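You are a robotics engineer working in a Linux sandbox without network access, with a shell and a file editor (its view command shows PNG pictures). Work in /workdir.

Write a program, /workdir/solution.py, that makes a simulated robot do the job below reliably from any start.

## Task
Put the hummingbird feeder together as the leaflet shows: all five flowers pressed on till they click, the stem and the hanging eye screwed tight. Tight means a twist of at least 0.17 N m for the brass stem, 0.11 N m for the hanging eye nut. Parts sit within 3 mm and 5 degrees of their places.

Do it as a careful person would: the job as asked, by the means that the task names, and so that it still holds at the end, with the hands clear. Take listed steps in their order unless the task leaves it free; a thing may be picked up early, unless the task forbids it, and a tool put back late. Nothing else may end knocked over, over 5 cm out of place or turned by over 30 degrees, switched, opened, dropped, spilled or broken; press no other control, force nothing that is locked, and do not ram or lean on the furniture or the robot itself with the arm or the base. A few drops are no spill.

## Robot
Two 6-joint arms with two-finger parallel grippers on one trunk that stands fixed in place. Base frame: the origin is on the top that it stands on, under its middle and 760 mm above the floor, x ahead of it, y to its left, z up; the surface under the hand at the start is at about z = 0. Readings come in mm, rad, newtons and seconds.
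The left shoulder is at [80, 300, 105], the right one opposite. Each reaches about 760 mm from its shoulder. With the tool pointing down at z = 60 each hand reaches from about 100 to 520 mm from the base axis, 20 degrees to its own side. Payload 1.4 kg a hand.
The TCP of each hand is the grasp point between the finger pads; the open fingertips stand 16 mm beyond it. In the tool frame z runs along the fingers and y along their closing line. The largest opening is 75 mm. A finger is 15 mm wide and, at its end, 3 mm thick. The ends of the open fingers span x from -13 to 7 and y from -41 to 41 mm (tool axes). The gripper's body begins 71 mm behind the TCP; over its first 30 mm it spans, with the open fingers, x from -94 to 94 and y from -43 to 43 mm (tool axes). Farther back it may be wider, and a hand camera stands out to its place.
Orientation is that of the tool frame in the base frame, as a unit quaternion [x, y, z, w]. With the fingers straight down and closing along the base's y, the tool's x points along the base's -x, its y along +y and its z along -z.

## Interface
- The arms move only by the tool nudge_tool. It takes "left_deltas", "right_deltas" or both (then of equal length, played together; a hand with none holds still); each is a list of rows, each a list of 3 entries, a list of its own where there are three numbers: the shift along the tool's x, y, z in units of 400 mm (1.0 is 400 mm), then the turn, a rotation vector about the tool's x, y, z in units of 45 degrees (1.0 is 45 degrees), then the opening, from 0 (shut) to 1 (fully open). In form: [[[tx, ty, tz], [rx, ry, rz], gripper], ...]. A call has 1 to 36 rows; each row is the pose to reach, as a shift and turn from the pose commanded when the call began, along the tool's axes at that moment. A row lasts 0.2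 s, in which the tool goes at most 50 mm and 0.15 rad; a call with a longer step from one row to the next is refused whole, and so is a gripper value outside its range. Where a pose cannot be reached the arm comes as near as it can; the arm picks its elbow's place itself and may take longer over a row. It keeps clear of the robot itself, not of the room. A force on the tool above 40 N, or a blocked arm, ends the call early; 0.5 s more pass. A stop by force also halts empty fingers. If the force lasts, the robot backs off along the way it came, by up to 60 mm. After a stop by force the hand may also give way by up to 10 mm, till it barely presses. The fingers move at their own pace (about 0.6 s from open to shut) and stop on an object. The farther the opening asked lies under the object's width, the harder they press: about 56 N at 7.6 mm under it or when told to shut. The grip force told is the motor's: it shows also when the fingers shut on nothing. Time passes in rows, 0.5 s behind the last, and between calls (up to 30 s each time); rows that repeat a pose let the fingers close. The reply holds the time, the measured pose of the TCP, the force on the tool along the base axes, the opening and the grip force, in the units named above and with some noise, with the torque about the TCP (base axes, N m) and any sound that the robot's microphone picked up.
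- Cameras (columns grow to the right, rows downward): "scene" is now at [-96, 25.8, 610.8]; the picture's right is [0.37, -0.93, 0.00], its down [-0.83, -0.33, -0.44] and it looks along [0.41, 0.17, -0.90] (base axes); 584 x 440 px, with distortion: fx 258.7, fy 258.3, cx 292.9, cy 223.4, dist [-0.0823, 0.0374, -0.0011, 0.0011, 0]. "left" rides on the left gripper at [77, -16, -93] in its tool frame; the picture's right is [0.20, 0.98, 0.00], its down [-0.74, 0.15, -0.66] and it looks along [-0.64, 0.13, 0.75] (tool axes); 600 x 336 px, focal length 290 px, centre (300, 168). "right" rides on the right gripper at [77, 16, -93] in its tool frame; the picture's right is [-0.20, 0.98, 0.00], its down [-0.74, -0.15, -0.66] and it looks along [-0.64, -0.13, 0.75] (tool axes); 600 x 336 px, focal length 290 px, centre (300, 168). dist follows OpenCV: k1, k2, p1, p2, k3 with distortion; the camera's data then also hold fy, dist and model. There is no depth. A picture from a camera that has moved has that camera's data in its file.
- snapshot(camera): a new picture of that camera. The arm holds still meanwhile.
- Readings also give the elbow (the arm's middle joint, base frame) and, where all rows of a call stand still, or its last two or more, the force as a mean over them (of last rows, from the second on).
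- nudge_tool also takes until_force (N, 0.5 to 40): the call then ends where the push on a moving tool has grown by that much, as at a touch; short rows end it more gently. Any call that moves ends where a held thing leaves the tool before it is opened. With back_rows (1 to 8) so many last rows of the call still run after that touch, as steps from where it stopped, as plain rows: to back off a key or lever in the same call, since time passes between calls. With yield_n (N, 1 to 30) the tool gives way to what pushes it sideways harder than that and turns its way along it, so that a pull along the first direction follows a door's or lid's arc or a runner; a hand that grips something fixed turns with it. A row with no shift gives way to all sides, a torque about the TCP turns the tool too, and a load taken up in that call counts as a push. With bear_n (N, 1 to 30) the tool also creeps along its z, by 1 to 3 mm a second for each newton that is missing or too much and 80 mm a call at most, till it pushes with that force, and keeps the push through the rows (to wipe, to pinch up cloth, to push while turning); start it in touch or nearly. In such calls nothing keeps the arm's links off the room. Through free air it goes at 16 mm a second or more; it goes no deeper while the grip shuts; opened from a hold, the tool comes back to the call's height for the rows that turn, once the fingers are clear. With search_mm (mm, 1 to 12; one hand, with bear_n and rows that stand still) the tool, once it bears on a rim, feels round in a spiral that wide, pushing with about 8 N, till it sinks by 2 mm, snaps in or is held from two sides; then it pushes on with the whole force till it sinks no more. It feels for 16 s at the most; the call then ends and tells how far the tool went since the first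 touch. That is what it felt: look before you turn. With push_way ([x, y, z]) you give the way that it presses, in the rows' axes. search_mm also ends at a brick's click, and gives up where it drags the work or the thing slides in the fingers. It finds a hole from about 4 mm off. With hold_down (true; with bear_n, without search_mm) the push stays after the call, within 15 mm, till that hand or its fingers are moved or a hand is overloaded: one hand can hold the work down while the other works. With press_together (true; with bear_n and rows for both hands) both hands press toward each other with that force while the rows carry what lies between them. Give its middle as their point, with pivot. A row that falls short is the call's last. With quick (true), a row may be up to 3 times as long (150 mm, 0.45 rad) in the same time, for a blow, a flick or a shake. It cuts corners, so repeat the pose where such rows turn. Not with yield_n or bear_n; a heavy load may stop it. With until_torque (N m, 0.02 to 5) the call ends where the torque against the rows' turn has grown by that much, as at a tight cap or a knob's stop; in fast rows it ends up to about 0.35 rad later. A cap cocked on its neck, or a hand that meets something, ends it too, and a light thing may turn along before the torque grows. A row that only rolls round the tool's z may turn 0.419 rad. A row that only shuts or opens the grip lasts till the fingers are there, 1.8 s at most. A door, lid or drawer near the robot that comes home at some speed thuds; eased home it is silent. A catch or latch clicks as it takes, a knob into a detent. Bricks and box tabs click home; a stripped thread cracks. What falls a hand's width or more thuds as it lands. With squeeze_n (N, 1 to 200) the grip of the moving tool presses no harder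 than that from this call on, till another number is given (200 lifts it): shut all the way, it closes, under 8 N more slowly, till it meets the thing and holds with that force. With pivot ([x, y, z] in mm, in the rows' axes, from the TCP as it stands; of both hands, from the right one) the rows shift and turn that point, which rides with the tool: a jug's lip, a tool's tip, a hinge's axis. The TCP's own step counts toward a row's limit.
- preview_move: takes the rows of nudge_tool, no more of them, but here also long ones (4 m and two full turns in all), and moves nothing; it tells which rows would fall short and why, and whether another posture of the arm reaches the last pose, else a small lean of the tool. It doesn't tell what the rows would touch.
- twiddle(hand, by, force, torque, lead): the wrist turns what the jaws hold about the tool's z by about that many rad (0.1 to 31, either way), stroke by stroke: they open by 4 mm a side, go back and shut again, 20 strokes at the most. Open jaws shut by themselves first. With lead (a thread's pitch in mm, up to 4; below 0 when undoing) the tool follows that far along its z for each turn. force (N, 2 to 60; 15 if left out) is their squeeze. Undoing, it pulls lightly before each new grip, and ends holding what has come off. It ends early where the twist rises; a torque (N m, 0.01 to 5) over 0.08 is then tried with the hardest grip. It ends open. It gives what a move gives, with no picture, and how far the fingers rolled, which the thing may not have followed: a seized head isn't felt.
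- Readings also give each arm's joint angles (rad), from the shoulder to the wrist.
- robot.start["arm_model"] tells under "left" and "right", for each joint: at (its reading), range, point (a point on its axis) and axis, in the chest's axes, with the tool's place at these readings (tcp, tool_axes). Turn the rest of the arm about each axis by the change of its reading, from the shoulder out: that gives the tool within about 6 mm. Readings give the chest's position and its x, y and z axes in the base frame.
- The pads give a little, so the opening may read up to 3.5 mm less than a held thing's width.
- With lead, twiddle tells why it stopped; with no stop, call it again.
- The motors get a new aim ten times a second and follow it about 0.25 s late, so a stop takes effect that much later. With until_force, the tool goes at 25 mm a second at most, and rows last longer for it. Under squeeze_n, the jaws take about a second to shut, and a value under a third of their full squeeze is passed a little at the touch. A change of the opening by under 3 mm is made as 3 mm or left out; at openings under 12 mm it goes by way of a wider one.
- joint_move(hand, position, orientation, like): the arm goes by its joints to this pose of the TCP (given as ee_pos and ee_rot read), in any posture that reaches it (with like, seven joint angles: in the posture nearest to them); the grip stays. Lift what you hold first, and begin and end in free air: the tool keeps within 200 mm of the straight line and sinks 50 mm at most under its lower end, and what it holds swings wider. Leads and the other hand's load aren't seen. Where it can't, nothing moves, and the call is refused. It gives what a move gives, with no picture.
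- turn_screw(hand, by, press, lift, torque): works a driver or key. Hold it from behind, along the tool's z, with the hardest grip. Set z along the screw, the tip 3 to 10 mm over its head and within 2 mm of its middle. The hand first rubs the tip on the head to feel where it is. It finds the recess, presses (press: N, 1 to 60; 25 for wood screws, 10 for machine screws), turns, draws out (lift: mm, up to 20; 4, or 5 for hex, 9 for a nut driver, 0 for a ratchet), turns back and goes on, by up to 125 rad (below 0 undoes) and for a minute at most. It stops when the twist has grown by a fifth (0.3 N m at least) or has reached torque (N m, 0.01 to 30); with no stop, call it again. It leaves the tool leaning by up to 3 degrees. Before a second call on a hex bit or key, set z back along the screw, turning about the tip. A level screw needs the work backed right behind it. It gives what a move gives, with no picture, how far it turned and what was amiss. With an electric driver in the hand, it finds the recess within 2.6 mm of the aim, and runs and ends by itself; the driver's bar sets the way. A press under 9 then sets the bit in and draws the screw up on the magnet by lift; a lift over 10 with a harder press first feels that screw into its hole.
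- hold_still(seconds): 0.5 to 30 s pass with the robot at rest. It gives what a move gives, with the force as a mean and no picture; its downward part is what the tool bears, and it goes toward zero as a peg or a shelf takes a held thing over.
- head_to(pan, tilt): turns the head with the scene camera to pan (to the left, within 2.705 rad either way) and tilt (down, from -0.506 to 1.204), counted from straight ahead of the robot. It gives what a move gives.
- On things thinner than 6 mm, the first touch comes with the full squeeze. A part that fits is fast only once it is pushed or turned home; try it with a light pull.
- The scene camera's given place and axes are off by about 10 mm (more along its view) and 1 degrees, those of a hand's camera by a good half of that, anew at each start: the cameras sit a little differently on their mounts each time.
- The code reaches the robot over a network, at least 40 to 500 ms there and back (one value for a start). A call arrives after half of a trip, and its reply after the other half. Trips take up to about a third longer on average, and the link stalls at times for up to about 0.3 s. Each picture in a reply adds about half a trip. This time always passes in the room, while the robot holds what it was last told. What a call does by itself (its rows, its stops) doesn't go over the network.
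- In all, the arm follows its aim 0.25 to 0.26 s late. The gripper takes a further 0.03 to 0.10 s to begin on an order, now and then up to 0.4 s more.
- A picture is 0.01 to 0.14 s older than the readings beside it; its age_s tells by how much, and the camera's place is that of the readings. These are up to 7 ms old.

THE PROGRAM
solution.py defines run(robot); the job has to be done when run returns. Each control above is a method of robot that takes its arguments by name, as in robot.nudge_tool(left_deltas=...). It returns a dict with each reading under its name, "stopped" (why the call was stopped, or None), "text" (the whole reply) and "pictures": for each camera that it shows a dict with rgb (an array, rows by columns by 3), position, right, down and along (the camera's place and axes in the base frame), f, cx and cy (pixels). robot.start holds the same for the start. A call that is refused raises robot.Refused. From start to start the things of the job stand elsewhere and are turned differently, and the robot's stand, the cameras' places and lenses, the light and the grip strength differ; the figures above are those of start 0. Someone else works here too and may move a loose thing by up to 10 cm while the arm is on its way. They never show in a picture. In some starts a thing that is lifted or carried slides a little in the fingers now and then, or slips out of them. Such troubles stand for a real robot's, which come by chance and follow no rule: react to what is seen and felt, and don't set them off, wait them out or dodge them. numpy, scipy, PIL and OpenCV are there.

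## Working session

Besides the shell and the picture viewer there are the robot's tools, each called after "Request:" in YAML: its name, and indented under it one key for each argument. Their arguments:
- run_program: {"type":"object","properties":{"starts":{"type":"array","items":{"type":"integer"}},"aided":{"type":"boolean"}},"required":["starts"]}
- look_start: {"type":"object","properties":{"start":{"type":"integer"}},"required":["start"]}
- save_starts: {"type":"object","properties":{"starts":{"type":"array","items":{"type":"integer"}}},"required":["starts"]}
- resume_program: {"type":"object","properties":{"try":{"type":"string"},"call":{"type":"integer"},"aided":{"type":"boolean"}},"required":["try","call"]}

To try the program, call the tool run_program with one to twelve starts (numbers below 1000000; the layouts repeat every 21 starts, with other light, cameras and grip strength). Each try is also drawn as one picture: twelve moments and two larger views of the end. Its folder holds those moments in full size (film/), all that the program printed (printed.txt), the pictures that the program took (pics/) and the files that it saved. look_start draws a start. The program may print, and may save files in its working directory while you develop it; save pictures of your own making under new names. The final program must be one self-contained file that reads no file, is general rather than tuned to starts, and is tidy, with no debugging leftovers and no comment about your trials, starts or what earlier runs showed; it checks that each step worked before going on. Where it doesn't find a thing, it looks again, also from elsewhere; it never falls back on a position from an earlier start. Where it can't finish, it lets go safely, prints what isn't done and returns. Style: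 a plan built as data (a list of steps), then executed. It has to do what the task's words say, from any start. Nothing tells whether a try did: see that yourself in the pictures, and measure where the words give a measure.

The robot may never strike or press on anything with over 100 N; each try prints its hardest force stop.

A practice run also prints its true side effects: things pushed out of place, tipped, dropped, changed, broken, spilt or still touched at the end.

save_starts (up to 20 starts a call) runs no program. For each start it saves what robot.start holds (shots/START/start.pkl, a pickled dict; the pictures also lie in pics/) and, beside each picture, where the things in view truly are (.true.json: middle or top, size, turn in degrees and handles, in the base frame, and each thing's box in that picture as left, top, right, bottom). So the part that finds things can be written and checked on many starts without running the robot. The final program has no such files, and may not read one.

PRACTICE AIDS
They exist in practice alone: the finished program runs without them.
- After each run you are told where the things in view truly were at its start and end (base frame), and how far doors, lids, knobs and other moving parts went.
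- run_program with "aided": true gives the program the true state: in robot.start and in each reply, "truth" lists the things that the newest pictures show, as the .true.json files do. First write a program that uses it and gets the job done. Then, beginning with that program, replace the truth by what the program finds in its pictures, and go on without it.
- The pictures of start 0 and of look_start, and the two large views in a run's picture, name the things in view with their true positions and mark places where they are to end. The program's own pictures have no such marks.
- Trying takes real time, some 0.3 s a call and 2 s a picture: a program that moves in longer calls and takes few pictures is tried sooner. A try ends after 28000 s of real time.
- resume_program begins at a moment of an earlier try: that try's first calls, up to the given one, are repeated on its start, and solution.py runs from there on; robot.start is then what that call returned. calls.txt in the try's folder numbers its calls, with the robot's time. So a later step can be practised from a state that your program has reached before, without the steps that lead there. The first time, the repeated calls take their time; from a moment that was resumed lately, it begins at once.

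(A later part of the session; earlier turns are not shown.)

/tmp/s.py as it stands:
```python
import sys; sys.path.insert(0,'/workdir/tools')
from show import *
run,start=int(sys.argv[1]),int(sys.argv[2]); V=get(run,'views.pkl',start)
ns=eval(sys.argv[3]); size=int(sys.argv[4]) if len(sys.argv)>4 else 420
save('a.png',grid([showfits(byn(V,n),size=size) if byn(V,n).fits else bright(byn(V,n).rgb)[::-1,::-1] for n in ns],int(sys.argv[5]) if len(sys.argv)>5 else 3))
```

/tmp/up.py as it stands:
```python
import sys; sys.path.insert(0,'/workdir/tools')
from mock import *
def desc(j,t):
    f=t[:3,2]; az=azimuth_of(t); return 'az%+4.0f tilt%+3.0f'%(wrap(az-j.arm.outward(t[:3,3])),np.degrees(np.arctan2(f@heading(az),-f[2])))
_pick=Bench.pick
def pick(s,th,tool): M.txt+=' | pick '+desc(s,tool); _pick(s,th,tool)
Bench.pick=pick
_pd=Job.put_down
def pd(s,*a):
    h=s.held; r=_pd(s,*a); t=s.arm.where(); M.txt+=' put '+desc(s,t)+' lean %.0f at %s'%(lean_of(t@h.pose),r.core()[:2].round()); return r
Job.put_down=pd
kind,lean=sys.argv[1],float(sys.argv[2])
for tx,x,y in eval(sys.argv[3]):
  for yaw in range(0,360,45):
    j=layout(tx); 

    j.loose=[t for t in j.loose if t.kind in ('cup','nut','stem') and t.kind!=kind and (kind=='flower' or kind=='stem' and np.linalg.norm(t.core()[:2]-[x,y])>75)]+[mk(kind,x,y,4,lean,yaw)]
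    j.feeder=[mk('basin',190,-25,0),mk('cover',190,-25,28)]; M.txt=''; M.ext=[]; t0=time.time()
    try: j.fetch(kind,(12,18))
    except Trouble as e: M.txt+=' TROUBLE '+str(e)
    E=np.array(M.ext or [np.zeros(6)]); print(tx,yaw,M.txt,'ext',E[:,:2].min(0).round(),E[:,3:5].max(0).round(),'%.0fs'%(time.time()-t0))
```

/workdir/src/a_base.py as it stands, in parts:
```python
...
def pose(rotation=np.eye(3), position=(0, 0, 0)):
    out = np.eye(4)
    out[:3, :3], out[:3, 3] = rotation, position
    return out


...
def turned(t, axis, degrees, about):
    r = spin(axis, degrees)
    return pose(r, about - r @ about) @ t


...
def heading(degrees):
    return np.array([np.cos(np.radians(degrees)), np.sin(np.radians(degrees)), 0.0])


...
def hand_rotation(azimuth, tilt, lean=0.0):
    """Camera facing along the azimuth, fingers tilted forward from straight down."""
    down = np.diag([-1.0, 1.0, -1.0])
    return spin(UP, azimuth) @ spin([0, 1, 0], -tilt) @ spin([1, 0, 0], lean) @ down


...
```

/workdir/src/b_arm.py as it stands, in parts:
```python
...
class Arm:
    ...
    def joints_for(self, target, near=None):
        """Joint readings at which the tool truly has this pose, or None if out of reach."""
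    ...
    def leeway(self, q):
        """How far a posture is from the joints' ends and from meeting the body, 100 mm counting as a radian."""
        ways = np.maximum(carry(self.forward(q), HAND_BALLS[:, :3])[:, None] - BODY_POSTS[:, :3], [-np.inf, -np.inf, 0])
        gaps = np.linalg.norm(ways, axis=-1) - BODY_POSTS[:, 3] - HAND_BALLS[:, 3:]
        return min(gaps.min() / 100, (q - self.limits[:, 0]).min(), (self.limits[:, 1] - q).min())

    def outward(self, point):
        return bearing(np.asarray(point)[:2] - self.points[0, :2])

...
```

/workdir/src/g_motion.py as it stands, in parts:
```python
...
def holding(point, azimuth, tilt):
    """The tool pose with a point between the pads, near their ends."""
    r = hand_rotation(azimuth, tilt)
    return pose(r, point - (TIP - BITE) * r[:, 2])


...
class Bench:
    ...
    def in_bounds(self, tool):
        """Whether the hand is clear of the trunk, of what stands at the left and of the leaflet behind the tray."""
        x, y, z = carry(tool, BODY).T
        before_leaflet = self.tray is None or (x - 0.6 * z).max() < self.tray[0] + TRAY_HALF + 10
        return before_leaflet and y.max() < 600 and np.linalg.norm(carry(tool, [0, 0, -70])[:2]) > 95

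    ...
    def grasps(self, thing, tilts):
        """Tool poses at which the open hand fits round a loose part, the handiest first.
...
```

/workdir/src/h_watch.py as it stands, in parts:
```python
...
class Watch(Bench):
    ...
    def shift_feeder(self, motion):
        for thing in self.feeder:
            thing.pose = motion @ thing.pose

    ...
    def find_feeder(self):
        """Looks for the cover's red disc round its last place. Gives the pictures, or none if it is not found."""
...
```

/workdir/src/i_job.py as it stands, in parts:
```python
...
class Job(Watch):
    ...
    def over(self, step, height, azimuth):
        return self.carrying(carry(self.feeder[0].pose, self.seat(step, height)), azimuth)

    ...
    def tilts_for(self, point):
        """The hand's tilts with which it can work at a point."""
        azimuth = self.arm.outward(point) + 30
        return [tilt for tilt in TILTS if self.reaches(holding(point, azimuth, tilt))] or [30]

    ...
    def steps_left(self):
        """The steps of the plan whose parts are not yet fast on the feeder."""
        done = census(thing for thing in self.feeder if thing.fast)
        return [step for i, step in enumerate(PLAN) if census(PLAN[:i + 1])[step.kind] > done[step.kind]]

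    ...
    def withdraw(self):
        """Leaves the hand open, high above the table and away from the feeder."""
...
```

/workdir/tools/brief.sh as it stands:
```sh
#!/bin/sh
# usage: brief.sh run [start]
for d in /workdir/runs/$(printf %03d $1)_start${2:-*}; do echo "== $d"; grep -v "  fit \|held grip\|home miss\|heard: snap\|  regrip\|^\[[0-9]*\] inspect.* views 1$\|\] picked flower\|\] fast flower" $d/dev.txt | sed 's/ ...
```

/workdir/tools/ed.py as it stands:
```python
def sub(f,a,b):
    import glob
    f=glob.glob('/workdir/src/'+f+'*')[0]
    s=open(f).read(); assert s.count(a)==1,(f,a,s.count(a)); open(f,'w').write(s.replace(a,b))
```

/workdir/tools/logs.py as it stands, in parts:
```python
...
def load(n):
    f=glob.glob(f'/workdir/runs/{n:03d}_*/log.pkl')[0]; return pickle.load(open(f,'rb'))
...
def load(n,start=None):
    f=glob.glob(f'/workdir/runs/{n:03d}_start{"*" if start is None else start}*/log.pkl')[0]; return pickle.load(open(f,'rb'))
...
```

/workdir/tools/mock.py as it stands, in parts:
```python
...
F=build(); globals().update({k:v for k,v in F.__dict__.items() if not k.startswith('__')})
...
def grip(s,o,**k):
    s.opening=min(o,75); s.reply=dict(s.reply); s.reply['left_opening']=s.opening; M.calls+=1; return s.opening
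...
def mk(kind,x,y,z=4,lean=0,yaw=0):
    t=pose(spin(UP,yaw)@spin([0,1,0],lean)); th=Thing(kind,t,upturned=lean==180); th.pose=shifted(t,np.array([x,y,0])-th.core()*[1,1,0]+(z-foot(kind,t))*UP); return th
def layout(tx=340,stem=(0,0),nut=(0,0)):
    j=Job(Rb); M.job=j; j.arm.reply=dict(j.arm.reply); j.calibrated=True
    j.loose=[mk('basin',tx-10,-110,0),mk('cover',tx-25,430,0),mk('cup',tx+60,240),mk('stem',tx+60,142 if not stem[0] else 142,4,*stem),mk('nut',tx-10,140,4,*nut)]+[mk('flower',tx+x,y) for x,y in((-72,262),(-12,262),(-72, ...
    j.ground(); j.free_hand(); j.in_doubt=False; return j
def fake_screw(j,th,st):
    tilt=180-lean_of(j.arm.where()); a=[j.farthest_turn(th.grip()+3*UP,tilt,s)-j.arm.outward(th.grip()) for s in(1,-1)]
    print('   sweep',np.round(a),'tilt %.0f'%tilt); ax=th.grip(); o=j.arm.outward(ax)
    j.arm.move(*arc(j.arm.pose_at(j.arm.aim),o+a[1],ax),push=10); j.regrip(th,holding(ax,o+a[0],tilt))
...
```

```bash
cd /workdir; python3 - <<'E'
import sys; sys.path.insert(0,'tools')
from ed import sub
sub('g_','min(0.04, self.arm.leeway(start) - 0.02)','min(0, self.arm.leeway(start) - 0.02)')
sub('g_','''    def reaches(self, *tools, leeway=0.07):
        postures = (self.arm.joints_for(tool) if self.in_bounds(tool) else None for tool in tools)
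        return all(q is not None and self.arm.leeway(q) > leeway for q in postures)
''','''    def leeway(self, tool):
        q = self.arm.joints_for(tool) if self.in_bounds(tool) else None
        return 0 if q is None else self.arm.leeway(q)

    def reaches(self, *tools, leeway=0.07):
        return all(self.leeway(tool) > leeway for tool in tools)

    def easiest(self, azimuths, tools_at):
        """The first azimuth at whose tool poses the arm has ample leeway, or else that with the most."""
        return max(azimuths, key=lambda azimuth: min(0.15, *map(self.leeway, tools_at(azimuth))))
''')
sub('g_','''gauge.gap(tool) > berth and self.reaches(tool):''','''gauge.gap(tool) > berth and self.leeway(tool) > 0.1:''')
sub('i_','''        azimuth = self.arm.outward(point) + 30
        return [tilt for tilt in TILTS if self.reaches(holding(point, azimuth, tilt))] or [30]
''','''        azimuths = self.arm.outward(point) + np.array([30, 55])
        return [tilt for tilt in TILTS if any(self.reaches(holding(point, a, tilt)) for a in azimuths)] or [30]
''')
sub('i_','''        outward, turns = self.arm.outward(point), (50, 40, 30, 15) if step.pitch else ()
        azimuth = outward + next((a for a in turns if self.reaches(self.over(step, high + 3, outward + a))), 0)
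''','''        azimuths = self.arm.outward(point) + np.array([50, 40, 30, 15] * bool(step.pitch) + TURNS)
        azimuth = self.easiest(azimuths, lambda a: (self.over(step, high + 3, a), self.over(step, step.rest - 5, a)))
''')
sub('i_','''        tool = holding(thing.grip(), self.arm.outward(thing.grip()), self.tilts_for(thing.grip() + 20 * UP)[0])
''','''        point, tilt = thing.grip(), self.tilts_for(thing.grip() + 20 * UP)[0]
        azimuth = self.easiest(self.arm.outward(point) + np.array(TURNS), lambda a: [holding(point, a, tilt)])
        tool = holding(point, azimuth, tilt)
''')
E
cat > /tmp/fz.py <<'E'
import sys; sys.path.insert(0,'/workdir/tools')
from mock import *
g=np.random.default_rng(int(sys.argv[1]))
for it in range(int(sys.argv[2])):
    tx=g.choice([240,290,340])+g.uniform(-12,12); j=layout(tx); j.loose=j.loose[2:]
    while True:
        p=np.array([190,-25,0])+g.uniform(50,100)*heading(g.uniform(0,360))
        if np.hypot(*p[:2])>118 and (p[1]<0 or p[0]<tx-185): break
    j.feeder=[mk('basin',*p[:2],0),mk('cover',*p[:2],28)]
    for t in j.feeder: t.fast=True
    j.shift_feeder(turned(np.eye(4),UP,g.uniform(0,72),p)); F.lumps=lambda *a:[]; t0=time.time(); res='ok'
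    try:
        while j.steps_left():
            st=j.steps_left()[0]; j.do(st)
            if st.kind in('stem','cup') or len(j.feeder)==4: j.in_doubt=True; j.find_feeder(); j.in_doubt=False
    except Trouble as e: res=f'TROUBLE {st.text}: {e} '+'>'.join(f.name for f in traceback.extract_tb(e.__traceback__))
    j.withdraw(); print('tx %.0f'%tx,p[:2].round(),res,'%.0fs'%(time.time()-t0),flush=True)
E
sed -i "s/    print('   sweep',np.round(a),'tilt %.0f'%tilt); ax/    print('   sweep',np.round(a),'tilt %.0f'%tilt,end=' '); ax/" tools/mock.py
python3 - <<'E'
import sys; sys.path.insert(0,'/workdir/tools')
from mock import *
j=layout(290)
for p,t in (([280,300,200],10),([280,300,190],20),([280,300,200],25),([300,280,170],15),([260,300,200],20)):
    print(p,t,j.leeway(pose(hand_rotation(0,t),p)))
E
(OMP_NUM_THREADS=1 python3 /tmp/fz.py 1 10 > /tmp/fz1.txt 2>&1 &); (OMP_NUM_THREADS=1 python3 /tmp/up.py nut 109 "((290,250,200),(240,190,230),(340,380,150))" > /tmp/up1.txt 2>&1 &); sleep 200; cat /tmp/fz1.txt /tmp/up1.txt
```

```text
[280, 300, 200] 10 0.06724891243389441
[280, 300, 190] 20 0.25581115804858157
[280, 300, 200] 25 0.2944495334406012
[300, 280, 170] 15 0.274484705229193
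[260, 300, 200] 20 0.19190250113693375
   sweep [ 85. -80.] tilt 12    sweep [ 60. -55.] tilt 18 tx 301 [244. -43.] ok 30s
   sweep [ 90. -90.] tilt 12    sweep [ 60. -60.] tilt 18 tx 288 [266. -12.] ok 33s
   sweep [ 70. -70.] tilt 12    sweep [ 50. -50.] tilt 18 tx 336 [190. -88.] ok 27s
   sweep [ 65. -65.] tilt 12    sweep [ 45. -45.] tilt 18 tx 290 [286. -49.] ok 34s
   sweep [ 85. -85.] tilt 12    sweep [ 60. -60.] tilt 18 tx 235 [247. -36.] ok 45s
290 0  | pick az +27 tilt-31 put az  +0 tilt+39 lean 39 at [284. 200.] | pick az  +0 tilt+12 ext [ 94. 122.] [398. 331.] 4s
290 45  | pick az +71 tilt-35 put az  +0 tilt+39 lean 35 at [284. 201.] | pick az  +0 tilt+12 ext [ 94. 100.] [413. 365.] 6s
290 90  | pick az -64 tilt+35 put az -45 tilt-39 lean 35 at [239. 201.] | pick az -45 tilt+12 ext [163.   7.] [399. 388.] 6s
290 135  | pick az -18 tilt+35 put az -45 tilt-39 lean 35 at [239. 200.] | pick az -45 tilt+12 ext [85.  7.] [399. 365.] 4s
290 180  | pick az +29 tilt+35 put az -45 tilt-39 lean 35 at [239. 200.] | pick az -45 tilt+12 ext [62.  7.] [398. 331.] 4s
290 225  | pick az +75 tilt+35 put az -45 tilt-39 lean 35 at [239. 200.] | pick az -45 tilt+12 ext [85.  7.] [398. 331.] 6s
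290 270  | pick az -61 tilt-35 put az  +0 tilt+39 lean 35 at [284. 200.] | pick az  -0 tilt+12 ext [94. 13.] [399. 329.] 5s
290 315  | pick az -17 tilt +0 put az +88 tilt +0 lean 109 at [287. 207.] | pick az -93 tilt+35 put az -45 tilt-39 lean 35 at [239. 201.] | pick az -45 tilt+12 ext [149.   7.] [403. 397.] 10s
240 0  | pick az +27 tilt-35 put az  +0 tilt+39 lean 35 at [279. 200.] | pick az  +0 tilt+12 ext [ 89. 121.] [398. 332.] 3s
240 45  | pick az +71 tilt-35 put az  +0 tilt+39 lean 35 at [279. 201.] | pick az  +0 tilt+12 ext [ 89. 121.] [398. 395.] 4s
240 90  | pick az -64 tilt+31 put az  +0 tilt-39 lean 39 at [189. 246.] | pick az +36 tilt+12 ext [ 72. 130.] [398. 358.] 4s
240 135  TROUBLE the nut lies where the hand cannot take it ext [0. 0.] [0. 0.] 1s
240 180  | pick az +29 tilt +0 put az +92 tilt +0 lean 109 at [231. 195.] | pick az +94 tilt+35 put az  +0 tilt-39 lean 35 at [189. 246.] | pick az +36 tilt+12 ext [60. 10.] [397. 332.] 10s
240 225  | pick az +76 tilt+35 put az  +0 tilt-39 lean 35 at [189. 245.] | pick az +36 tilt+12 ext [25. 66.] [398. 332.] 4s
240 270  | pick az -59 tilt-35 put az  +0 tilt+39 lean 35 at [279. 201.] | pick az  -0 tilt+12 ext [89. 43.] [399. 330.] 4s
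240 315  | pick az -16 tilt-35 put az  +0 tilt+39 lean 35 at [279. 201.] | pick az  -0 tilt+12 ext [89. 66.] [398. 330.] 3s
340 0  | pick az +25 tilt +0 put az +88 tilt +0 lean 109 at [336. 207.] | pick az -93 tilt+35 put az -60 tilt-39 lean 35 at [289. 200.] | pick az -60 tilt+12 ext [217.   8.] [477. 399.] 9s
340 45  | pick az +70 tilt +0 put az +88 tilt +0 lean 109 at [336. 207.] | pick az -93 tilt+35 put az -60 tilt-39 lean 35 at [289. 200.] | pick az -60 tilt+12 ext [217.   8.] [481. 399.] 12s
340 90  | pick az -66 tilt+35 put az -60 tilt-39 lean 35 at [289. 200.] | pick az -60 tilt+12 ext [217.   8.] [449. 338.] 5s
340 135  | pick az -20 tilt+35 put az -60 tilt-39 lean 35 at [289. 200.] | pick az -60 tilt+12 ext [215.   9.] [434. 327.] 3s
340 180  | pick az +26 tilt+35 put az -60 tilt-39 lean 35 at [289. 201.] | pick az -60 tilt+12 ext [191.   9.] [401. 328.] 3s
340 225  | pick az +71 tilt+35 put az -60 tilt-39 lean 35 at [289. 200.] | pick az -60 tilt+12 ext [201. -15.] [434. 331.] 6s
340 270  | pick az -65 tilt +0 put az +88 tilt +0 lean 109 at [336. 207.] | pick az -93 tilt+35 put az -60 tilt-39 lean 35 at [289. 201.] | pick az -60 tilt+12 ext [217.   8.] [449. 399.] 16s
340 315  | pick az -20 tilt +0 put az +88 tilt +0 lean 109 at [336. 207.] | pick az -93 tilt+35 put az -60 tilt-39 lean 35 at [289. 200.] | pick az -60 tilt+12 ext [217.   8.] [480. 399.] 12s
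```

```bash
cd /workdir; python3 - <<'E'
import sys; sys.path.insert(0,'tools')
from ed import sub
sub('i_','next(self.grasps(thing, (0, 12, 24)), None)','next(self.grasps(thing, (0, 12, -12, 24, -24)), None)')
sub('i_','pose(hand_rotation(0, 10), [280, 300, 200])','pose(hand_rotation(0, 20), [280, 300, 190])')
import glob,json,numpy as np
for s in range(21):
    T={}
    for f in glob.glob(f'/workdir/shots/{s}/pics/*.true.json'):
        j=json.load(open(f)); j=j if isinstance(j,list) else j.get('things',j)
        for t in j: T[(t['name'],tuple(np.round(t['centre'])))]=t
    o=[(n.split()[-1],int(c[0]),int(c[1]),t.get('tilt')) for (n,c),t in T.items() if any(k in n for k in('port','stem','eye nut','moat','cover','basin')) and t.get('tilt',0)>5]
    tr=[c for (n,c) in T if n.startswith('tray')]
    print(s,'tray',[int(a) for a in tr[0][:2]] if tr else None,o)
E
cat /tmp/fz1.txt
```

```text
0 tray [240, 202] []
1 tray [340, 202] [('stem', 404, 167, 92)]
2 tray [340, 202] [('stem', 395, 172, 92), ('nut', 401, 115, 90)]
3 tray [340, 202] []
4 tray [340, 202] []
5 tray [340, 202] []
6 tray [340, 202] []
7 tray [340, 202] []
8 tray [340, 202] [('nut', 318, 129, 90)]
9 tray [290, 202] [('stem', 337, 170, 92)]
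10 tray [340, 202] [('nut', 354, 135, 90)]
11 tray [240, 202] [('stem', 294, 163, 92)]
12 tray [340, 202] []
13 tray [340, 202] []
14 tray [340, 202] [('nut', 350, 123, 90)]
15 tray [340, 202] [('stem', 407, 189, 91)]
16 tray [339, 182] [('stem', 370, 166, 92)]
17 tray [340, 202] [('nut', 322, 128, 90)]
18 tray [341, 197] []
19 tray [290, 202] []
20 tray [290, 202] []
   sweep [ 85. -80.] tilt 12    sweep [ 60. -55.] tilt 18 tx 301 [244. -43.] ok 30s
   sweep [ 90. -90.] tilt 12    sweep [ 60. -60.] tilt 18 tx 288 [266. -12.] ok 33s
   sweep [ 70. -70.] tilt 12    sweep [ 50. -50.] tilt 18 tx 336 [190. -88.] ok 27s
   sweep [ 65. -65.] tilt 12    sweep [ 45. -45.] tilt 18 tx 290 [286. -49.] ok 34s
   sweep [ 85. -85.] tilt 12    sweep [ 60. -60.] tilt 18 tx 235 [247. -36.] ok 45s
   sweep [ 55. -55.] tilt 12    sweep [ 55. -55.] tilt 25 tx 281 [ 204. -105.] ok 36s
```

Request:
run_program:
  starts: [53,61,23]
  aided: true

```text
start 53: the program ran to its end; ended at 1782 s after 761 calls; force stops 0; side effects: none; picture: runs/042_start53/film.png
truly, at the start (base frame, mm): feeder basin middle [185.0, -134.0, 35.0], turned 66.0 degrees; feeder cover middle [218.0, 435.0, 15.0], turned -94.0 degrees; ant moat cup middle [300.0, 237.0, 18.0], turned -90.0 degrees; yellow flower port middle [168.0, 262.0, 13.0], turned 0.0 degrees; yellow flower port middle [168.0, 201.0, 13.0], turned 0.0 degrees; yellow flower port middle [220.0, 269.0, 13.0], turned 57.0 degrees; yellow flower port middle [228.0, 201.0, 13.0], turned 0.0 degrees; brass stem middle [294.0, 163.0, 15.0], turned 64.0 degrees; hanging eye nut middle [230.0, 140.0, 24.0], turned 0.0 degrees; hummingbird feeder leaflet middle [512.0, 219.0, 133.0], turned -90.0 degrees; cream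 jug middle [400.0, -420.0, 73.0], turned -160.0 degrees; beach stone middle [475.0, 481.0, 130.0], turned 7.0 degrees; cup of rice middle [240.0, -330.0, 26.0], turned 0.0 degrees; tray of feeder parts middle [240.0, 202.0, 8.0], turned -90.0 degrees; juice glass middle [492.0, -120.0, 54.0], turned -90.0 degrees; citrus press middle [493.0, -120.0, 111.0], turned -90.0 degrees
truly, at the end (base frame, mm): feeder basin middle [190.0, -44.0, 35.0], turned 57.0 degrees; feeder cover middle [191.0, -45.0, 43.0], turned 114.0 degrees; ant moat cup middle [190.0, -44.0, 132.0], turned -154.0 degrees; yellow flower port middle [216.0, -1.0, 49.0], turned -88.0 degrees; yellow flower port middle [240.0, -56.0, 49.0], turned -76.0 degrees; yellow flower port middle [157.0, -7.0, 49.0], turned -85.0 degrees; yellow flower port middle [195.0, -96.0, 49.0], turned 38.0 degrees; yellow flower port middle [144.0, -65.0, 49.0], turned -30.0 degrees; brass stem middle [190.0, -44.0, 107.0], turned -85.0 degrees; hanging eye nut middle [190.0, -45.0, 166.0], turned -93.0 degrees; cream jug middle [400.0, -420.0, 73.0], turned -160.0 degrees; cup of rice middle [240.0, -330.0, 26.0], turned 0.0 degrees; juice glass middle [492.0, -120.0, 54.0], turned -90.0 degrees; tray of feeder parts middle [251.0, 195.0, 8.0], turned -89.0 degrees; citrus press middle [493.0, -120.0, 111.0], turned -90.0 degrees; hummingbird feeder leaflet middle [512.0, 219.0, 133.0], turned -90.0 degrees
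278 do>set_on>fetch
Trouble: the stem does not get upright
381 do>set_on>fetch
Trouble: the stem does not get upright
484 do>set_on>fetch
Trouble: the stem does not get upright
The feeder is put together.
real 3470 s

start 61: the program ran to its end; ended at 2137 s after 1057 calls; force stops 0; side effects: none; picture: runs/042_start61/film.png
truly, at the start (base frame, mm): feeder basin middle [293.0, -99.0, 35.0], turned 161.0 degrees; feeder cover middle [269.0, 411.0, 15.0], turned -94.0 degrees; ant moat cup middle [350.0, 237.0, 18.0], turned -90.0 degrees; yellow flower port middle [218.0, 262.0, 13.0], turned 0.0 degrees; yellow flower port middle [218.0, 201.0, 13.0], turned 0.0 degrees; yellow flower port middle [278.0, 262.0, 13.0], turned 0.0 degrees; yellow flower port middle [278.0, 201.0, 13.0], turned 0.0 degrees; brass stem middle [350.0, 142.0, 53.0], turned 0.0 degrees; hanging eye nut middle [303.0, 137.0, 16.0], turned -114.0 degrees; cream jug middle [450.0, -420.0, 73.0], turned -160.0 degrees; cup of rice middle [290.0, -330.0, 26.0], turned 0.0 degrees; hummingbird feeder leaflet middle [556.0, 207.0, 133.0], turned -86.0 degrees; tray of feeder parts middle [290.0, 202.0, 8.0], turned -90.0 degrees; beach stone middle [525.0, 481.0, 130.0], turned 7.0 degrees; juice glass middle [542.0, -120.0, 54.0], turned -90.0 degrees; walnut middle [284.0, -480.0, 23.0], turned 90.0 degrees
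truly, at the end (base frame, mm): feeder basin middle [335.0, 20.0, 35.0], turned 132.0 degrees; feeder cover middle [336.0, 19.0, 43.0], turned 173.0 degrees; ant moat cup middle [350.0, 237.0, 18.0], turned -90.0 degrees; yellow flower port middle [370.0, 57.0, 49.0], turned -26.0 degrees; yellow flower port middle [329.0, -31.0, 50.0], turned -31.0 degrees; yellow flower port middle [311.0, 64.0, 49.0], turned -36.0 degrees; yellow flower port middle [286.0, 9.0, 49.0], turned -100.0 degrees; yellow flower port middle [382.0, -2.0, 49.0], turned -87.0 degrees; brass stem middle [285.0, 191.0, 53.0], turned -11.0 degrees; hanging eye nut middle [305.0, 140.0, 16.0], turned -114.0 degrees; cream jug middle [450.0, -420.0, 73.0], turned -160.0 degrees; cup of rice middle [290.0, -330.0, 26.0], turned 0.0 degrees; tray of feeder parts middle [290.0, 202.0, 8.0], turned -90.0 degrees; juice glass middle [542.0, -120.0, 54.0], turned -90.0 degrees; walnut middle [284.0, -480.0, 23.0], turned 90.0 degrees; walnut middle [248.0, -459.0, 23.0], turned -150.0 degrees
truly, parts that move: wire bail turns from 0 (shut) to 115 (open) degrees: 0 at the start, 0 to 0 on the way, 0 at the end
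174 do>set_on>fetch>pick
Trouble: the flower is not where it was
542 do>set_on
Trouble: the stem does not go on
714 do>set_on
Trouble: the stem does not go on
884 do>set_on
Trouble: the stem does not go on
1050 do>set_on
Trouble: the stem does not go on
Not done: screw the brass stem tight; slide the ant moat cup onto the stem; screw the hanging eye tight
real 6070 s

start 23: the program ran to its end; ended at 1132 s after 454 calls; force stops 0; side effects: none; picture: runs/042_start23/film.png
truly, at the start (base frame, mm): feeder basin middle [336.0, -116.0, 35.0], turned 100.0 degrees; feeder cover middle [293.0, 447.0, 15.0], turned 165.0 degrees; ant moat cup middle [394.0, 275.0, 18.0], turned -64.0 degrees; yellow flower port middle [268.0, 262.0, 13.0], turned 0.0 degrees; yellow flower port middle [268.0, 201.0, 13.0], turned 0.0 degrees; yellow flower port middle [268.0, 140.0, 13.0], turned 0.0 degrees; yellow flower port middle [322.0, 275.0, 13.0], turned 50.0 degrees; yellow flower port middle [328.0, 201.0, 13.0], turned 0.0 degrees; brass stem middle [395.0, 172.0, 15.0], turned -120.0 degrees; hanging eye nut middle [401.0, 115.0, 16.0], turned -96.0 degrees; cup of rice middle [340.0, -330.0, 26.0], turned 0.0 degrees; tray of feeder parts middle [340.0, 202.0, 8.0], turned -90.0 degrees; cream jug middle [500.0, -420.0, 73.0], turned -160.0 degrees; hummingbird feeder leaflet middle [594.0, 208.0, 133.0], turned -88.0 degrees; walnut middle [334.0, -480.0, 23.0], turned 90.0 degrees; nut bowl middle [310.0, -480.0, 21.0], turned 0.0 degrees
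truly, at the end (base frame, mm): feeder basin middle [188.0, -18.0, 35.0], turned 96.0 degrees; feeder cover middle [188.0, -17.0, 43.0], turned 59.0 degrees; ant moat cup middle [188.0, -17.0, 132.0], turned -133.0 degrees; yellow flower port middle [239.0, -13.0, 49.0], turned -62.0 degrees; yellow flower port middle [208.0, -64.0, 49.0], turned -68.0 degrees; yellow flower port middle [144.0, 9.0, 49.0], turned -14.0 degrees; yellow flower port middle [149.0, -50.0, 49.0], turned -15.0 degrees; yellow flower port middle [200.0, 33.0, 49.0], turned -63.0 degrees; brass stem middle [188.0, -18.0, 107.0], turned -119.0 degrees; hanging eye nut middle [404.0, 118.0, 16.0], turned -95.0 degrees; cup of rice middle [340.0, -330.0, 26.0], turned 0.0 degrees; cream jug middle [500.0, -420.0, 73.0], turned -160.0 degrees; tray of feeder parts middle [342.0, 201.0, 8.0], turned -89.0 degrees; walnut middle [334.0, -480.0, 23.0], turned 90.0 degrees; nut bowl middle [310.0, -480.0, 21.0], turned 0.0 degrees; juice glass middle [592.0, -120.0, 54.0], turned -90.0 degrees
truly, parts that move: wire bail turns from 0 (shut) to 115 (open) degrees: 0 at the start, 0 to 0 on the way, 0 at the end
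321 do>set_on>fetch>stand_up>pick
Trouble: the nut is not where it was
364 do>set_on>fetch>stand_up>pick
Trouble: the nut is not where it was
407 do>set_on>fetch>stand_up>pick
Trouble: the nut is not where it was
450 do>set_on>fetch>stand_up>pick
Trouble: the nut is not where it was
Not done: screw the hanging eye tight
real 1851 s
```

```bash
cd /workdir; W=130 tools/brief.sh 42 53 | sed -n 1,200p | awk -F'[][]' '$2>=215 && $2<=600' | head -70
```

```text
[220] picked stem az -86 tilt 0 w 20.2 grip [0.5 0.  8.3]
[224] put_down stem [219.19 235.33  17.07] lean 92 tilt 1
[226] upending None
[233] picked stem az 109 tilt 0 w 20.5 grip [-0.5 -0.   7.2]
[237] put_down stem [219.19 235.33  17.07] lean 92 tilt 1
[239] upending None
[246] picked stem az 109 tilt 0 w 20.5 grip [-0.8 -0.   8. ]
[250] put_down stem [219.19 235.33  17.07] lean 92 tilt 1
[252] upending None
[259] picked stem az 109 tilt 0 w 20.5 grip [ 0.  -0.   6.8]
[263] put_down stem [219.19 235.33  17.07] lean 92 tilt 1
[265] upending None
[272] picked stem az 109 tilt 0 w 20.8 grip [-0.1  0.   7.7]
[276] put_down stem [219.19 235.33  17.07] lean 92 tilt 1
[278] TROUBLE the stem does not get upright in do>set_on>fetch | 
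[284] find_feeder 2 [180.77 -47.48  -1.49]
[315] survey stem[209, 239, 17]l92; nut[217, 138, 4]l0; cup[286, 237, 4]l0 real 1128
[315] upending None
[323] picked stem az 114 tilt 0 w 20.2 grip [0.1 0.  7.8]
[327] put_down stem [219.19 235.33  17.07] lean 92 tilt 1
[329] upending None
[336] picked stem az 108 tilt 0 w 20.5 grip [-0.2  0.   5.5]
[340] put_down stem [219.19 235.33  17.07] lean 92 tilt 1
[342] upending None
[349] picked stem az 109 tilt 0 w 20.5 grip [-0.6  0.   6.9]
[353] put_down stem [219.19 235.33  17.07] lean 92 tilt 1
[355] upending None
[362] picked stem az 108 tilt 0 w 20.5 grip [-0.6 -0.   6.7]
[366] put_down stem [219.19 235.33  17.07] lean 92 tilt 1
[368] upending None
[375] picked stem az 108 tilt 0 w 20.5 grip [-1.   0.   6.9]
[379] put_down stem [219.19 235.33  17.06] lean 92 tilt 1
[381] TROUBLE the stem does not get upright in do>set_on>fetch | 
[387] find_feeder 2 [180.59 -47.43  -1.27]
[418] survey stem[219, 236, 17]l92; cup[291, 233, 4]l0; nut[221, 136, 4]l0 real 1455
[418] upending None
[426] picked stem az 108 tilt 0 w 20.5 grip [-0.7 -0.   5.7]
[430] put_down stem [219.19 235.33  17.07] lean 92 tilt 1
[432] upending None
[439] picked stem az 109 tilt 0 w 20.5 grip [-0.5  0.   6.4]
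[443] put_down stem [219.19 235.33  17.07] lean 92 tilt 1
[445] upending None
[452] picked stem az 109 tilt 0 w 20.5 grip [-0.5  0.   5.7]
[456] put_down stem [219.19 235.33  17.07] lean 92 tilt 1
[458] upending None
[465] picked stem az 109 tilt 0 w 20.5 grip [-0.5 -0.   6.5]
[469] put_down stem [219.19 235.33  17.07] lean 92 tilt 1
[471] upending None
[478] picked stem az 109 tilt 0 w 20.5 grip [-0.4  0.   7. ]
[482] put_down stem [219.19 235.33  17.07] lean 92 tilt 1
[484] TROUBLE the stem does not get upright in do>set_on>fetch | 
[490] find_feeder 2 [180.65 -47.6   -1.49]
[521] survey stem[218, 236, 17]l92; nut[225, 132, 4]l0; cup[295, 231, 4]l0 real 1804
[521] upending (7, array([ 0.16,  0.41, -0.9 ]))
[528] picked stem az -69 tilt 26 w 20.5 grip [-1.7 -0.   8.2]
[532] put_down stem [264.19 190.33   4.  ] lean 0 tilt 60
[541] picked stem az -60 tilt 12 w 20.5 grip [1.4 0.  4.8]
[550] seated stem  from rest [-0.24 -0.62  5.67] F [1.3, -5.0, 7.5]
[553] seated stem  from rest [1.91 1.41 1.78] F [1.5, -5.8, 7.2]
[596]    text stopped in row 9 (left hand): the torque grew by the amount asked; the commanded pose is now the measured one
```

```bash
cd /workdir; grep "fit pick stem\|sight_held stem\|held grip" runs/042_start53/dev.txt | awk -F'[][]' '$2>=215 && $2<=300' | cut -c1-150; cat /tmp/fz1.txt | tail -4
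```

```text
[215]   fit pick stem s0.84 [255.7 121.1  17.1] lean 92.0 yaw -116 marks  | stem[291, 164, 15]t92y146
[221]   fit sight_held stem s0.90 [255.4 121.6  44.7] lean 90.8 yaw -137 marks  | stem[291, 165, 43]t92y147
[221]   held grip [-0.4  0.   8. ] axis [ 1.   -0.01  0.01]
[228]   fit pick stem s0.94 [217.9 236.8  17.1] lean 92.0 yaw 70 marks  | stem[216, 193, 15]t92y-28
[234]   fit sight_held stem s0.89 [217.7 236.8  47.8] lean 91.2 yaw 79 marks  | stem[216, 193, 46]t92y-27
[234]   held grip [-0.9 -0.1  6.7] axis [ 1.   -0.01  0.03]
[241]   fit pick stem s0.93 [218.  234.6  17.1] lean 92.0 yaw 60 marks  | stem[215, 192, 15]t92y-29
[247]   fit sight_held stem s0.90 [216.4 235.8  47.5] lean 91.1 yaw 61 marks  | stem[214, 192, 46]t92y-28
[247]   held grip [-2.1 -0.1  7.3] axis [ 1.   -0.02  0.03]
[254]   fit pick stem s0.92 [218.1 234.8  17.1] lean 92.0 yaw 51 marks  | stem[216, 191, 15]t92y-28
[260]   fit sight_held stem s0.91 [217.1 236.4  47.7] lean 91.0 yaw 31 marks  | stem[215, 193, 46]t92y-28
[260]   held grip [-0.7 -0.1  6.3] axis [ 1.   -0.01  0.02]
[267]   fit pick stem s0.94 [220.7 233.4  17.1] lean 92.0 yaw 42 marks  | stem[217, 190, 15]t92y-27
[273]   fit sight_held stem s0.90 [221.  233.8  48. ] lean 91.2 yaw 32 marks  | stem[217, 191, 46]t92y-27
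[273]   held grip [-0.9 -0.   6.8] axis [ 1.   -0.    0.03]
   sweep [ 90. -85.] tilt 12    sweep [ 60. -60.] tilt 18 tx 329 [156. -66.] ok 36s
   sweep [ 70. -70.] tilt 12    sweep [ 50. -50.] tilt 18 tx 342 [224. -78.] ok 39s
   sweep [ 75. -70.] tilt 12    sweep [ 50. -50.] tilt 18 tx 346 [214. -77.] ok 37s
   sweep [ 70. -70.] tilt 12    sweep [ 50. -50.] tilt 18 tx 297 [209. -81.] ok 39s
```

```bash
cd /workdir; W=140 tools/brief.sh 42 61 | awk -F'[][]' '$2<=560' | cut -c1-140| grep -v "seated stem" | head -60; grep "seated stem" runs/042_start61/dev.txt | head -20 | cut -c1-100
```

```text
== /workdir/runs/042_start61
[32] calibrated 39 [  0.82  -1.     2.65   0.33   0.63  -4.57  -0.65   3.37 -15.34  -0.83   0.1   -0.12  -0.07  -1.22]
[32] survey flower[212, 201, 4]l0; flower[273, 202, 4]l0; flower[229, 129, 4]l0; flower[272, 262, 4]l0; flower[212, 262, 4]l0; stem[345, 143
[39] picked basin az 0 tilt 25 w 23.2 grip [-1.2 -0.   8.6]
[42] put_down basin [190. -25.   0.] lean 0 tilt 23
[46] DONE stand the basin within reach t 138.8 real 168 basin[191, -16, 35]t0y154 basin[191, -16, 35]t0y154
[53] picked cover az -33 tilt 12 w 27.4 grip [-1.5 -0.   9.5]
[61] seated cover  from rest [-1.29 -0.44 34.38] F [2.0, -5.0, 10.8]
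[63] seated cover  from rest [-0.93 -0.57 34.36] F [2.1, -3.8, 10.8]
[65] seated cover  from rest [-0.65 -0.93 34.38] F [2.2, -3.6, 10.2]
[67] seated cover  from rest [-0.64 -3.06 34.49] F [1.9, -3.8, 10.5]
[69] seated cover  from rest [-0.83 -2.89 34.49] F [2.0, -4.2, 11.0]
[80] seated cover  from rest [-0.51 -0.43 34.44] F [1.2, -2.6, 12.0]
[82] seated cover  from rest [-0.59 -0.84 34.42] F [2.8, -3.1, 11.4]
[84] seated cover  from rest [ 0.75 -1.23 34.19] F [1.6, -2.1, 12.3]
[86] seated cover  from rest [ 0.58 -1.88 34.39] F [2.7, -4.0, 11.6]
[88] seated cover  from rest [ 0.73 -2.12 34.19] F [2.5, -3.4, 12.5]
[96] seated cover  from rest [ 0.27 -2.35 34.47] F [2.3, -4.1, 9.4]
[98] seated cover  from rest [ 0.84 -2.63 34.34] F [1.4, -2.2, 9.5]
[100] seated cover  from rest [ 0.51 -2.95 34.34] F [2.4, -3.8, 10.6]
[102] seated cover  from rest [ 3.27 -6.15 34.28] F [2.7, -3.9, 10.2]
[104] seated cover  from rest [ 2.03 -6.09 34.36] F [2.0, -3.2, 8.8]
[115] seated cover  from rest [ 2.38  1.35 34.48] F [1.8, -3.7, 9.6]
[117] seated cover  from rest [ 3.15  1.2  34.65] F [1.7, -3.2, 9.9]
[119] seated cover  from rest [ 3.87  0.38 34.62] F [3.4, -2.2, 8.8]
[122] seated cover  from rest [1.57 3.56 1.85] F [1.7, -1.2, 4.8]
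[127] DONE lay the cover on the basin t 338.5 real 506 cover[195, -13, 43]t0y-158 basin[195, -13, 35]t0y153
[141] seated flower  from rest [-1.39  1.76  2.34] F [1.1, -0.8, 6.8]
[145]    text heard: pop
[149] DONE press flower 1 on till it clicks t 381.2 real 596 
[164] seated flower  from rest [-2.1   1.91  3.1 ] F [-0.3, -0.7, 4.3]
[172] DONE press flower 2 on till it clicks t 425.6 real 676 
[174] TROUBLE the flower is not where it was in do>set_on>fetch>pick | taken
[180] find_feeder 2 [195.71 -12.85  -1.06]
[211] survey flower[212, 262, 4]l0; flower[260, 171, 4]l0; flower[272, 261, 4]l0; cup[344, 238, 4]l0; stem[346, 142, 4]l0; nut[319, 133, 16]
[230] seated flower  from rest [-0.13 -0.71 11.58] F [1.4, -1.8, 10.3]
[233] seated flower  from rest [ 0.21 -0.46 11.45] F [0.8, -2.0, 10.7]
[236] seated flower  from rest [ 1.04  0.96 11.96] F [3.7, -2.4, 10.4]
[239] seated flower  from rest [-2.35  3.07  4.32] F [1.7, -2.4, 8.6]
[242] seated flower  from rest [-2.11  3.04  4.22] F [2.3, -1.5, 11.6]
[250] seated flower  from rest [ 0.32 -0.9  11.7 ] F [1.5, -1.3, 9.3]
[253] seated flower  from rest [-0.68  1.35 11.95] F [1.5, -1.7, 10.6]
[256] seated flower  from rest [-1.7  -0.23 11.34] F [2.2, -3.4, 11.9]
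[260] seated flower  from rest [-2.62  3.4   4.21] F [2.1, -1.4, 10.2]
[263] seated flower  from rest [-2.3   3.45  4.58] F [1.1, -1.2, 11.6]
[271] seated flower  from rest [ 0.29 -3.11 11.08] F [1.2, -4.0, 12.3]
[274] seated flower  from rest [ 0.93 -2.48 11.13] F [1.7, -3.6, 12.2]
[277] seated flower  from rest [ 1.66 -3.03 10.77] F [3.0, -2.5, 11.5]
[280] seated flower  from rest [ 3.11 -3.05 10.75] F [3.3, -2.5, 13.0]
[283] seated flower ASTRAY from rest [ 3.9  -2.94 11.04] F [1.3, -0.8, 11.3]
[291] seated flower  from rest [ 2.13  1.26 10.94] F [1.6, -2.1, 12.5]
[294] seated flower  from rest [ 3.78  1.82 10.94] F [1.2, -1.4, 12.2]
[297] seated flower ASTRAY from rest [17.55  0.42 11.26] F [2.6, -2.5, 11.9]
[308] seated flower  from rest [-1.94  2.95  3.9 ] F [1.2, -2.5, 11.0]
[314] DONE press flower 3 on till it clicks t 699.2 real 1370 
[328] seated flower  from rest [ 0.04 -0.18 10.82] F [0.2, -1.1, 9.9]
[331] seated flower  from rest [ 0.46  0.09 10.81] F [0.6, -1.4, 10.5]
[334] seated flower  from rest [ 1.05 -0.33 10.94] F [1.3, -2.3, 11.1]
[337] seated flower  from rest [-0.22 -0.45 10.78] F [1.4, -2.8, 11.5]
[340] seated flower  from rest [-0.46 -0.28 10.49] F [2.1, -3.4, 12.4]
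[436] seated stem  from rest [-0.37 -0.37  6.48] F [1.1, -3.1, 8.4]
[439] seated stem  from rest [ 0.87 -0.66  6.46] F [2.4, -3.5, 8.7]
[442] seated stem  from rest [ 3.02 -2.38  6.98] F [2.9, -3.6, 7.8]
[445] seated stem  from rest [-3.13  1.56  3.3 ] F [3.9, -4.0, 8.2]
[448] seated stem  from rest [-3.05  1.5   3.61] F [3.8, -2.6, 8.3]
[458] seated stem  from rest [ 1.32 -0.37  7.25] F [4.4, -5.7, 9.2]
[461] seated stem  from rest [0.17 2.62 7.28] F [1.2, -3.1, 7.0]
[464] seated stem  from rest [-2.89  1.87  4.09] F [2.9, -4.5, 8.4]
[467] seated stem  from rest [-3.43  1.68  4.02] F [4.0, -1.3, 6.7]
[470] seated stem  from rest [-3.48  1.43  3.93] F [3.7, -2.4, 7.4]
[476] seated stem  from rest [ 2.68 -0.82  7.17] F [2.9, -5.1, 7.7]
[479] seated stem ASTRAY from rest [5.19 1.12 7.22] F [1.7, 0.5, 5.4]
[487] seated stem  from rest [-0.76  1.94  7.12] F [2.5, -3.7, 8.0]
[490] seated stem  from rest [1.44 2.27 7.51] F [2.5, -2.5, 7.8]
[493] seated stem  from rest [ 3.83 -0.48  7.25] F [2.8, -3.5, 6.8]
[496] seated stem  from rest [-3.14  1.25  4.02] F [3.6, -5.8, 9.2]
[499] seated stem  from rest [-2.92  1.24  4.09] F [4.3, -2.4, 7.2]
[507] seated stem  from rest [-3.3   1.27  4.1 ] F [3.9, -5.2, 7.2]
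[510] seated stem  from rest [-3.12  1.19  3.9 ] F [3.9, -3.4, 7.6]
[513] seated stem  from rest [-3.74  1.62  4.41] F [4.0, -3.8, 7.5]
```

View /workdir/runs/042_start61/film.png

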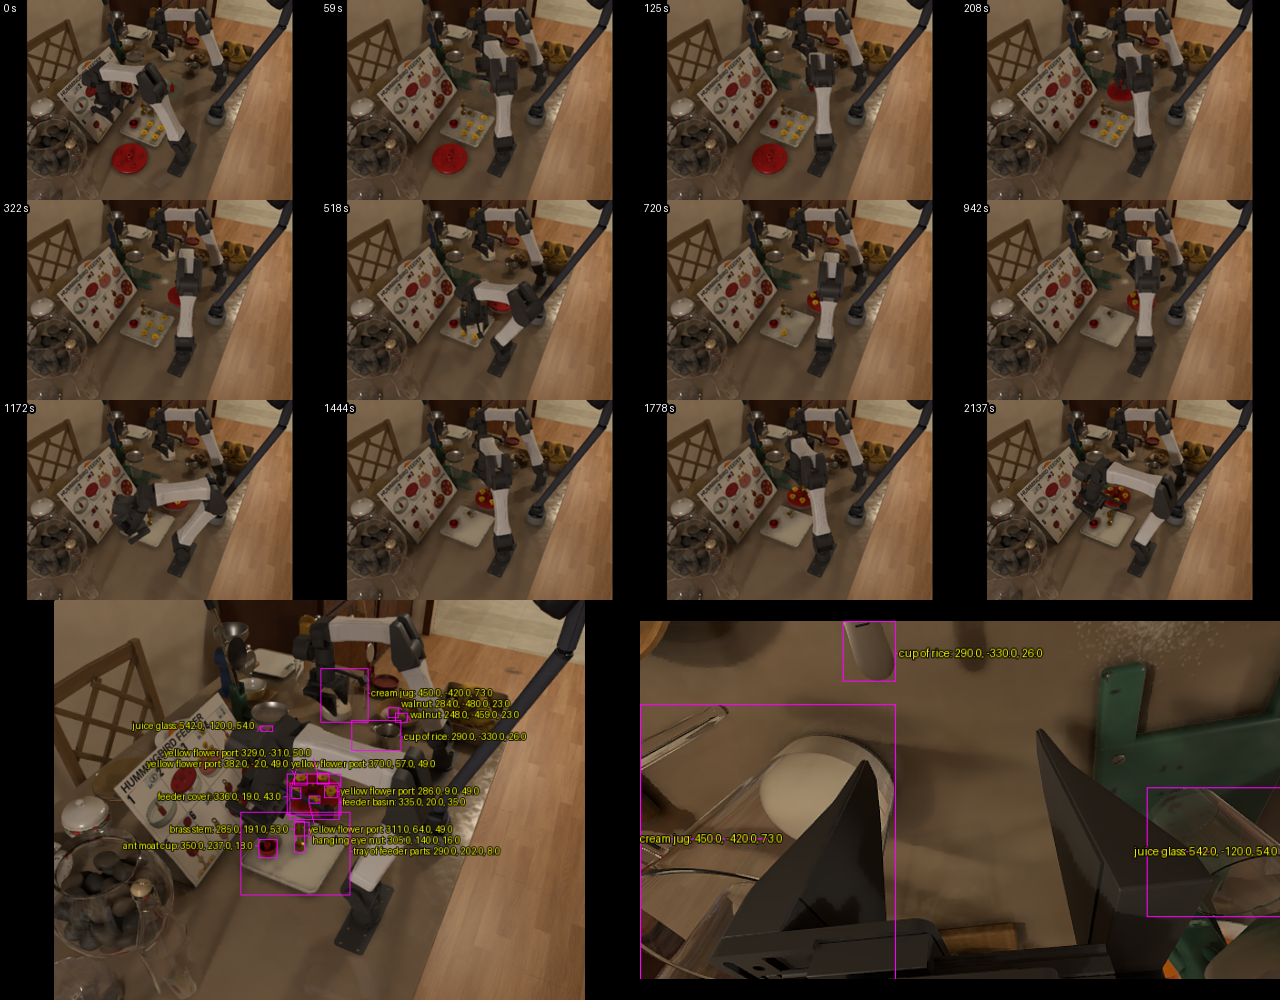

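```bash
cd /workdir; python3 /tmp/s.py 42 61 "141,239,445,448" 600 2; grep "^\[\(141\|239\|445\|448\|13[0-9]\|43[0-9]\)\]" runs/042_start61/dev.txt | cut -c1-170; python3 - <<'E'
import json,glob
for s in ('042_start61','042_start53','042_start23'):
    f=sorted(glob.glob(f'/workdir/runs/{s}/pics/*left*.json'))[0]; j=json.load(open(f)); print({k:v for k,v in j.items() if k in('f','fx','fy','cx','cy','dist')})
E
grep -h calibrated runs/03[3-9]*/dev.txt runs/04*/dev.txt
```

```text
[134] picked flower az -27 tilt 12 w 31.2 grip [ 0.3 -0.   8.5]
[136]   fit sight_held flower s1.00 [210.4 -64.4  79.2] lean 2.0 yaw -9 marks e0 | 
[136]   held grip [1.5 0.3 6.2] axis [-0.19  0.   -0.98]
[136]   fit sight_feeder feeder s0.98 [189.6 -14.6   1.3] lean 0.6 yaw -68 marks d1d0 | basin[195, -13, 35]t0y153
[138]   fit sight_held flower s1.00 [209.6 -61.8  54.8] lean 0.3 yaw -8 marks e0 | 
[138]   held grip [2.  0.1 5.6] axis [-0.2   0.   -0.98]
[138]   fit sight_feeder feeder s0.84 [189.9 -15.    0.8] lean 0.6 yaw -67 marks d1d4 | basin[195, -13, 35]t0y153
[139]   home miss [0.25 0.11 0.48] bias [0. 0.] calls 1
[141]   fit sight_held flower s1.00 [209.4 -62.5  42. ] lean 0.5 yaw -9 marks e0 | 
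[141]   held grip [1.9 0.2 5.7] axis [-0.2   0.   -0.98]
[141]   fit sight_feeder feeder s0.69 [189.8 -15.3   0.3] lean 0.5 yaw -67 marks d1d4 | basin[195, -13, 35]t0y153
[141] seated flower  from rest [-1.39  1.76  2.34] F [1.1, -0.8, 6.8]
[239]   fit sight_held flower s1.00 [207.6  35.6  42.6] lean 0.9 yaw -2 marks e0 | 
[239]   held grip [ 2.4 -0.   3. ] axis [-0.18  0.   -0.98]
[239]   fit sight_feeder feeder s0.82 [194.3 -15.   -0.5] lean 0.3 yaw -70 marks d3e1 | basin[199, -12, 35]t0y156
[239] seated flower  from rest [-2.35  3.07  4.32] F [1.7, -2.4, 8.6]
[431]   fit sight_held stem s0.77 [194.4 -15.9  73.8] lean 2.1 yaw 7 marks  | stem[199, -14, 122]t2y7
[431]   held grip [ 2.5 -0.1  5. ] axis [-0.18  0.04 -0.98]
[431]   fit sight_feeder feeder s1.00 [195.8 -12.2   1. ] lean 0.1 yaw -72 marks e2e0 | basin[199, -12, 35]t0y156
[433]   fit sight_held stem s0.77 [198.  -11.5  75.1] lean 0.2 yaw 8 marks  | stem[203, -12, 123]t1y7
[433]   held grip [ 2.6 -0.1  4.8] axis [-0.18  0.04 -0.98]
[433]   fit sight_feeder feeder s0.89 [195.7 -12.1   1.2] lean 0.1 yaw -72 marks e2e0 | basin[199, -12, 35]t0y156
[434]   home miss [ 0.02 -0.19  0.04] bias [0. 0.] calls 1
[436]   fit sight_held stem s0.67 [197.9 -13.4  70.1] lean 1.2 yaw 7 marks  | stem[202, -13, 118]t1y7
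[436]   held grip [ 2.7 -0.1  4.6] axis [-0.18  0.04 -0.98]
[436]   fit sight_feeder feeder s1.00 [195.7 -12.1   0.6] lean 0.1 yaw -72 marks e2e0 | basin[199, -12, 35]t0y156
[436] seated stem  from rest [-0.37 -0.37  6.48] F [1.1, -3.1, 8.4]
[439]   fit sight_held stem s0.66 [198.  -14.1  70.2] lean 1.1 yaw 7 marks  | stem[204, -13, 118]t1y7
[439]   held grip [ 2.8 -0.1  4.4] axis [-0.18  0.04 -0.98]
[439]   fit sight_feeder feeder s0.95 [194.5 -12.6   0.6] lean 0.1 yaw -72 marks e2e0 | basin[199, -12, 35]t0y156
[439] seated stem  from rest [ 0.87 -0.66  6.46] F [2.4, -3.5, 8.7]
[445]   fit sight_held stem s0.71 [202.1 -12.6  66.8] lean 1.8 yaw 7 marks  | stem[207, -12, 115]t0y3
[445]   held grip [ 2.9 -0.1  3.9] axis [-0.17  0.03 -0.99]
[445]   fit sight_feeder feeder s1.00 [202.6 -13.    0.6] lean 0.4 yaw -77 marks e0e2 | basin[207, -12, 35]t0y150
[445] seated stem  from rest [-3.13  1.56  3.3 ] F [3.9, -4.0, 8.2]
[448]   fit sight_held stem s0.76 [202.  -12.8  66.9] lean 1.9 yaw 8 marks  | stem[208, -12, 115]t0y2
[448]   held grip [ 3.1 -0.1  3.6] axis [-0.16  0.03 -0.99]
[448]   fit sight_feeder feeder s1.00 [202.5 -13.3   0.5] lean 0.1 yaw -78 marks e0e2 | basin[208, -12, 35]t0y149
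[448] seated stem  from rest [-3.05  1.5   3.61] F [3.8, -2.6, 8.3]
{'f': 290.2, 'cx': 300.0, 'cy': 168.0}
{'f': 290.2, 'cx': 300.0, 'cy': 168.0}
{'f': 290.2, 'cx': 300.0, 'cy': 168.0}
[33] calibrated 34 [ 1.06  0.48 -0.09  0.3  -1.65  1.55 -3.25  3.47  6.41 -0.55 -0.38 -0.36 -0.13 -1.29]
[32] calibrated 33 [ 1.54 -0.61 -0.55  1.1  -2.52 -0.05 -3.34  5.56 -5.38 -0.07 -0.49  0.63 -0.15 -1.15]
[32] calibrated 34 [ 0.59  0.07 -0.58  1.81  0.73  0.73 -1.14 -4.15 -0.38 -0.23 -0.35 -1.25 -0.09 -0.67]
[32] calibrated 35 [ 0.52  0.24  0.69  1.92  0.7   0.01  3.72 -3.39  0.9   0.41 -0.36 -0.05 -0.12 -0.66]
[32] calibrated 24 [ 0.9   0.49  2.9  -0.15  0.56 -0.15  1.16  0.31 -3.66 -0.25  0.02  0.27 -0.1  -1.13]
[32] calibrated 34 [ 0.88  0.25 -2.86  1.36 -0.38  1.75 -0.45 -0.85  5.33 -0.19 -0.67 -0.05 -0.2  -1.11]
[32] calibrated 42 [ 0.85  0.12  1.39  0.33  0.19 -1.04  4.13 -2.06 -1.58  0.44 -0.31  0.03 -0.13 -1.1 ]
[32] calibrated 37 [ 1.21  0.42 -0.11  0.29 -1.57  1.69  2.81 -4.6  -7.5   0.04  0.43  0.02 -0.15 -1.25]
[32] calibrated 24 [ 0.77  0.63  2.8  -0.21  0.36 -0.74  6.77 -0.69 -5.96 -0.38  0.06  0.17 -0.06 -1.14]
[32] calibrated 39 [  0.82  -1.     2.65   0.33   0.63  -4.57  -0.65   3.37 -15.34  -0.83   0.1   -0.12  -0.07  -1.22]
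```

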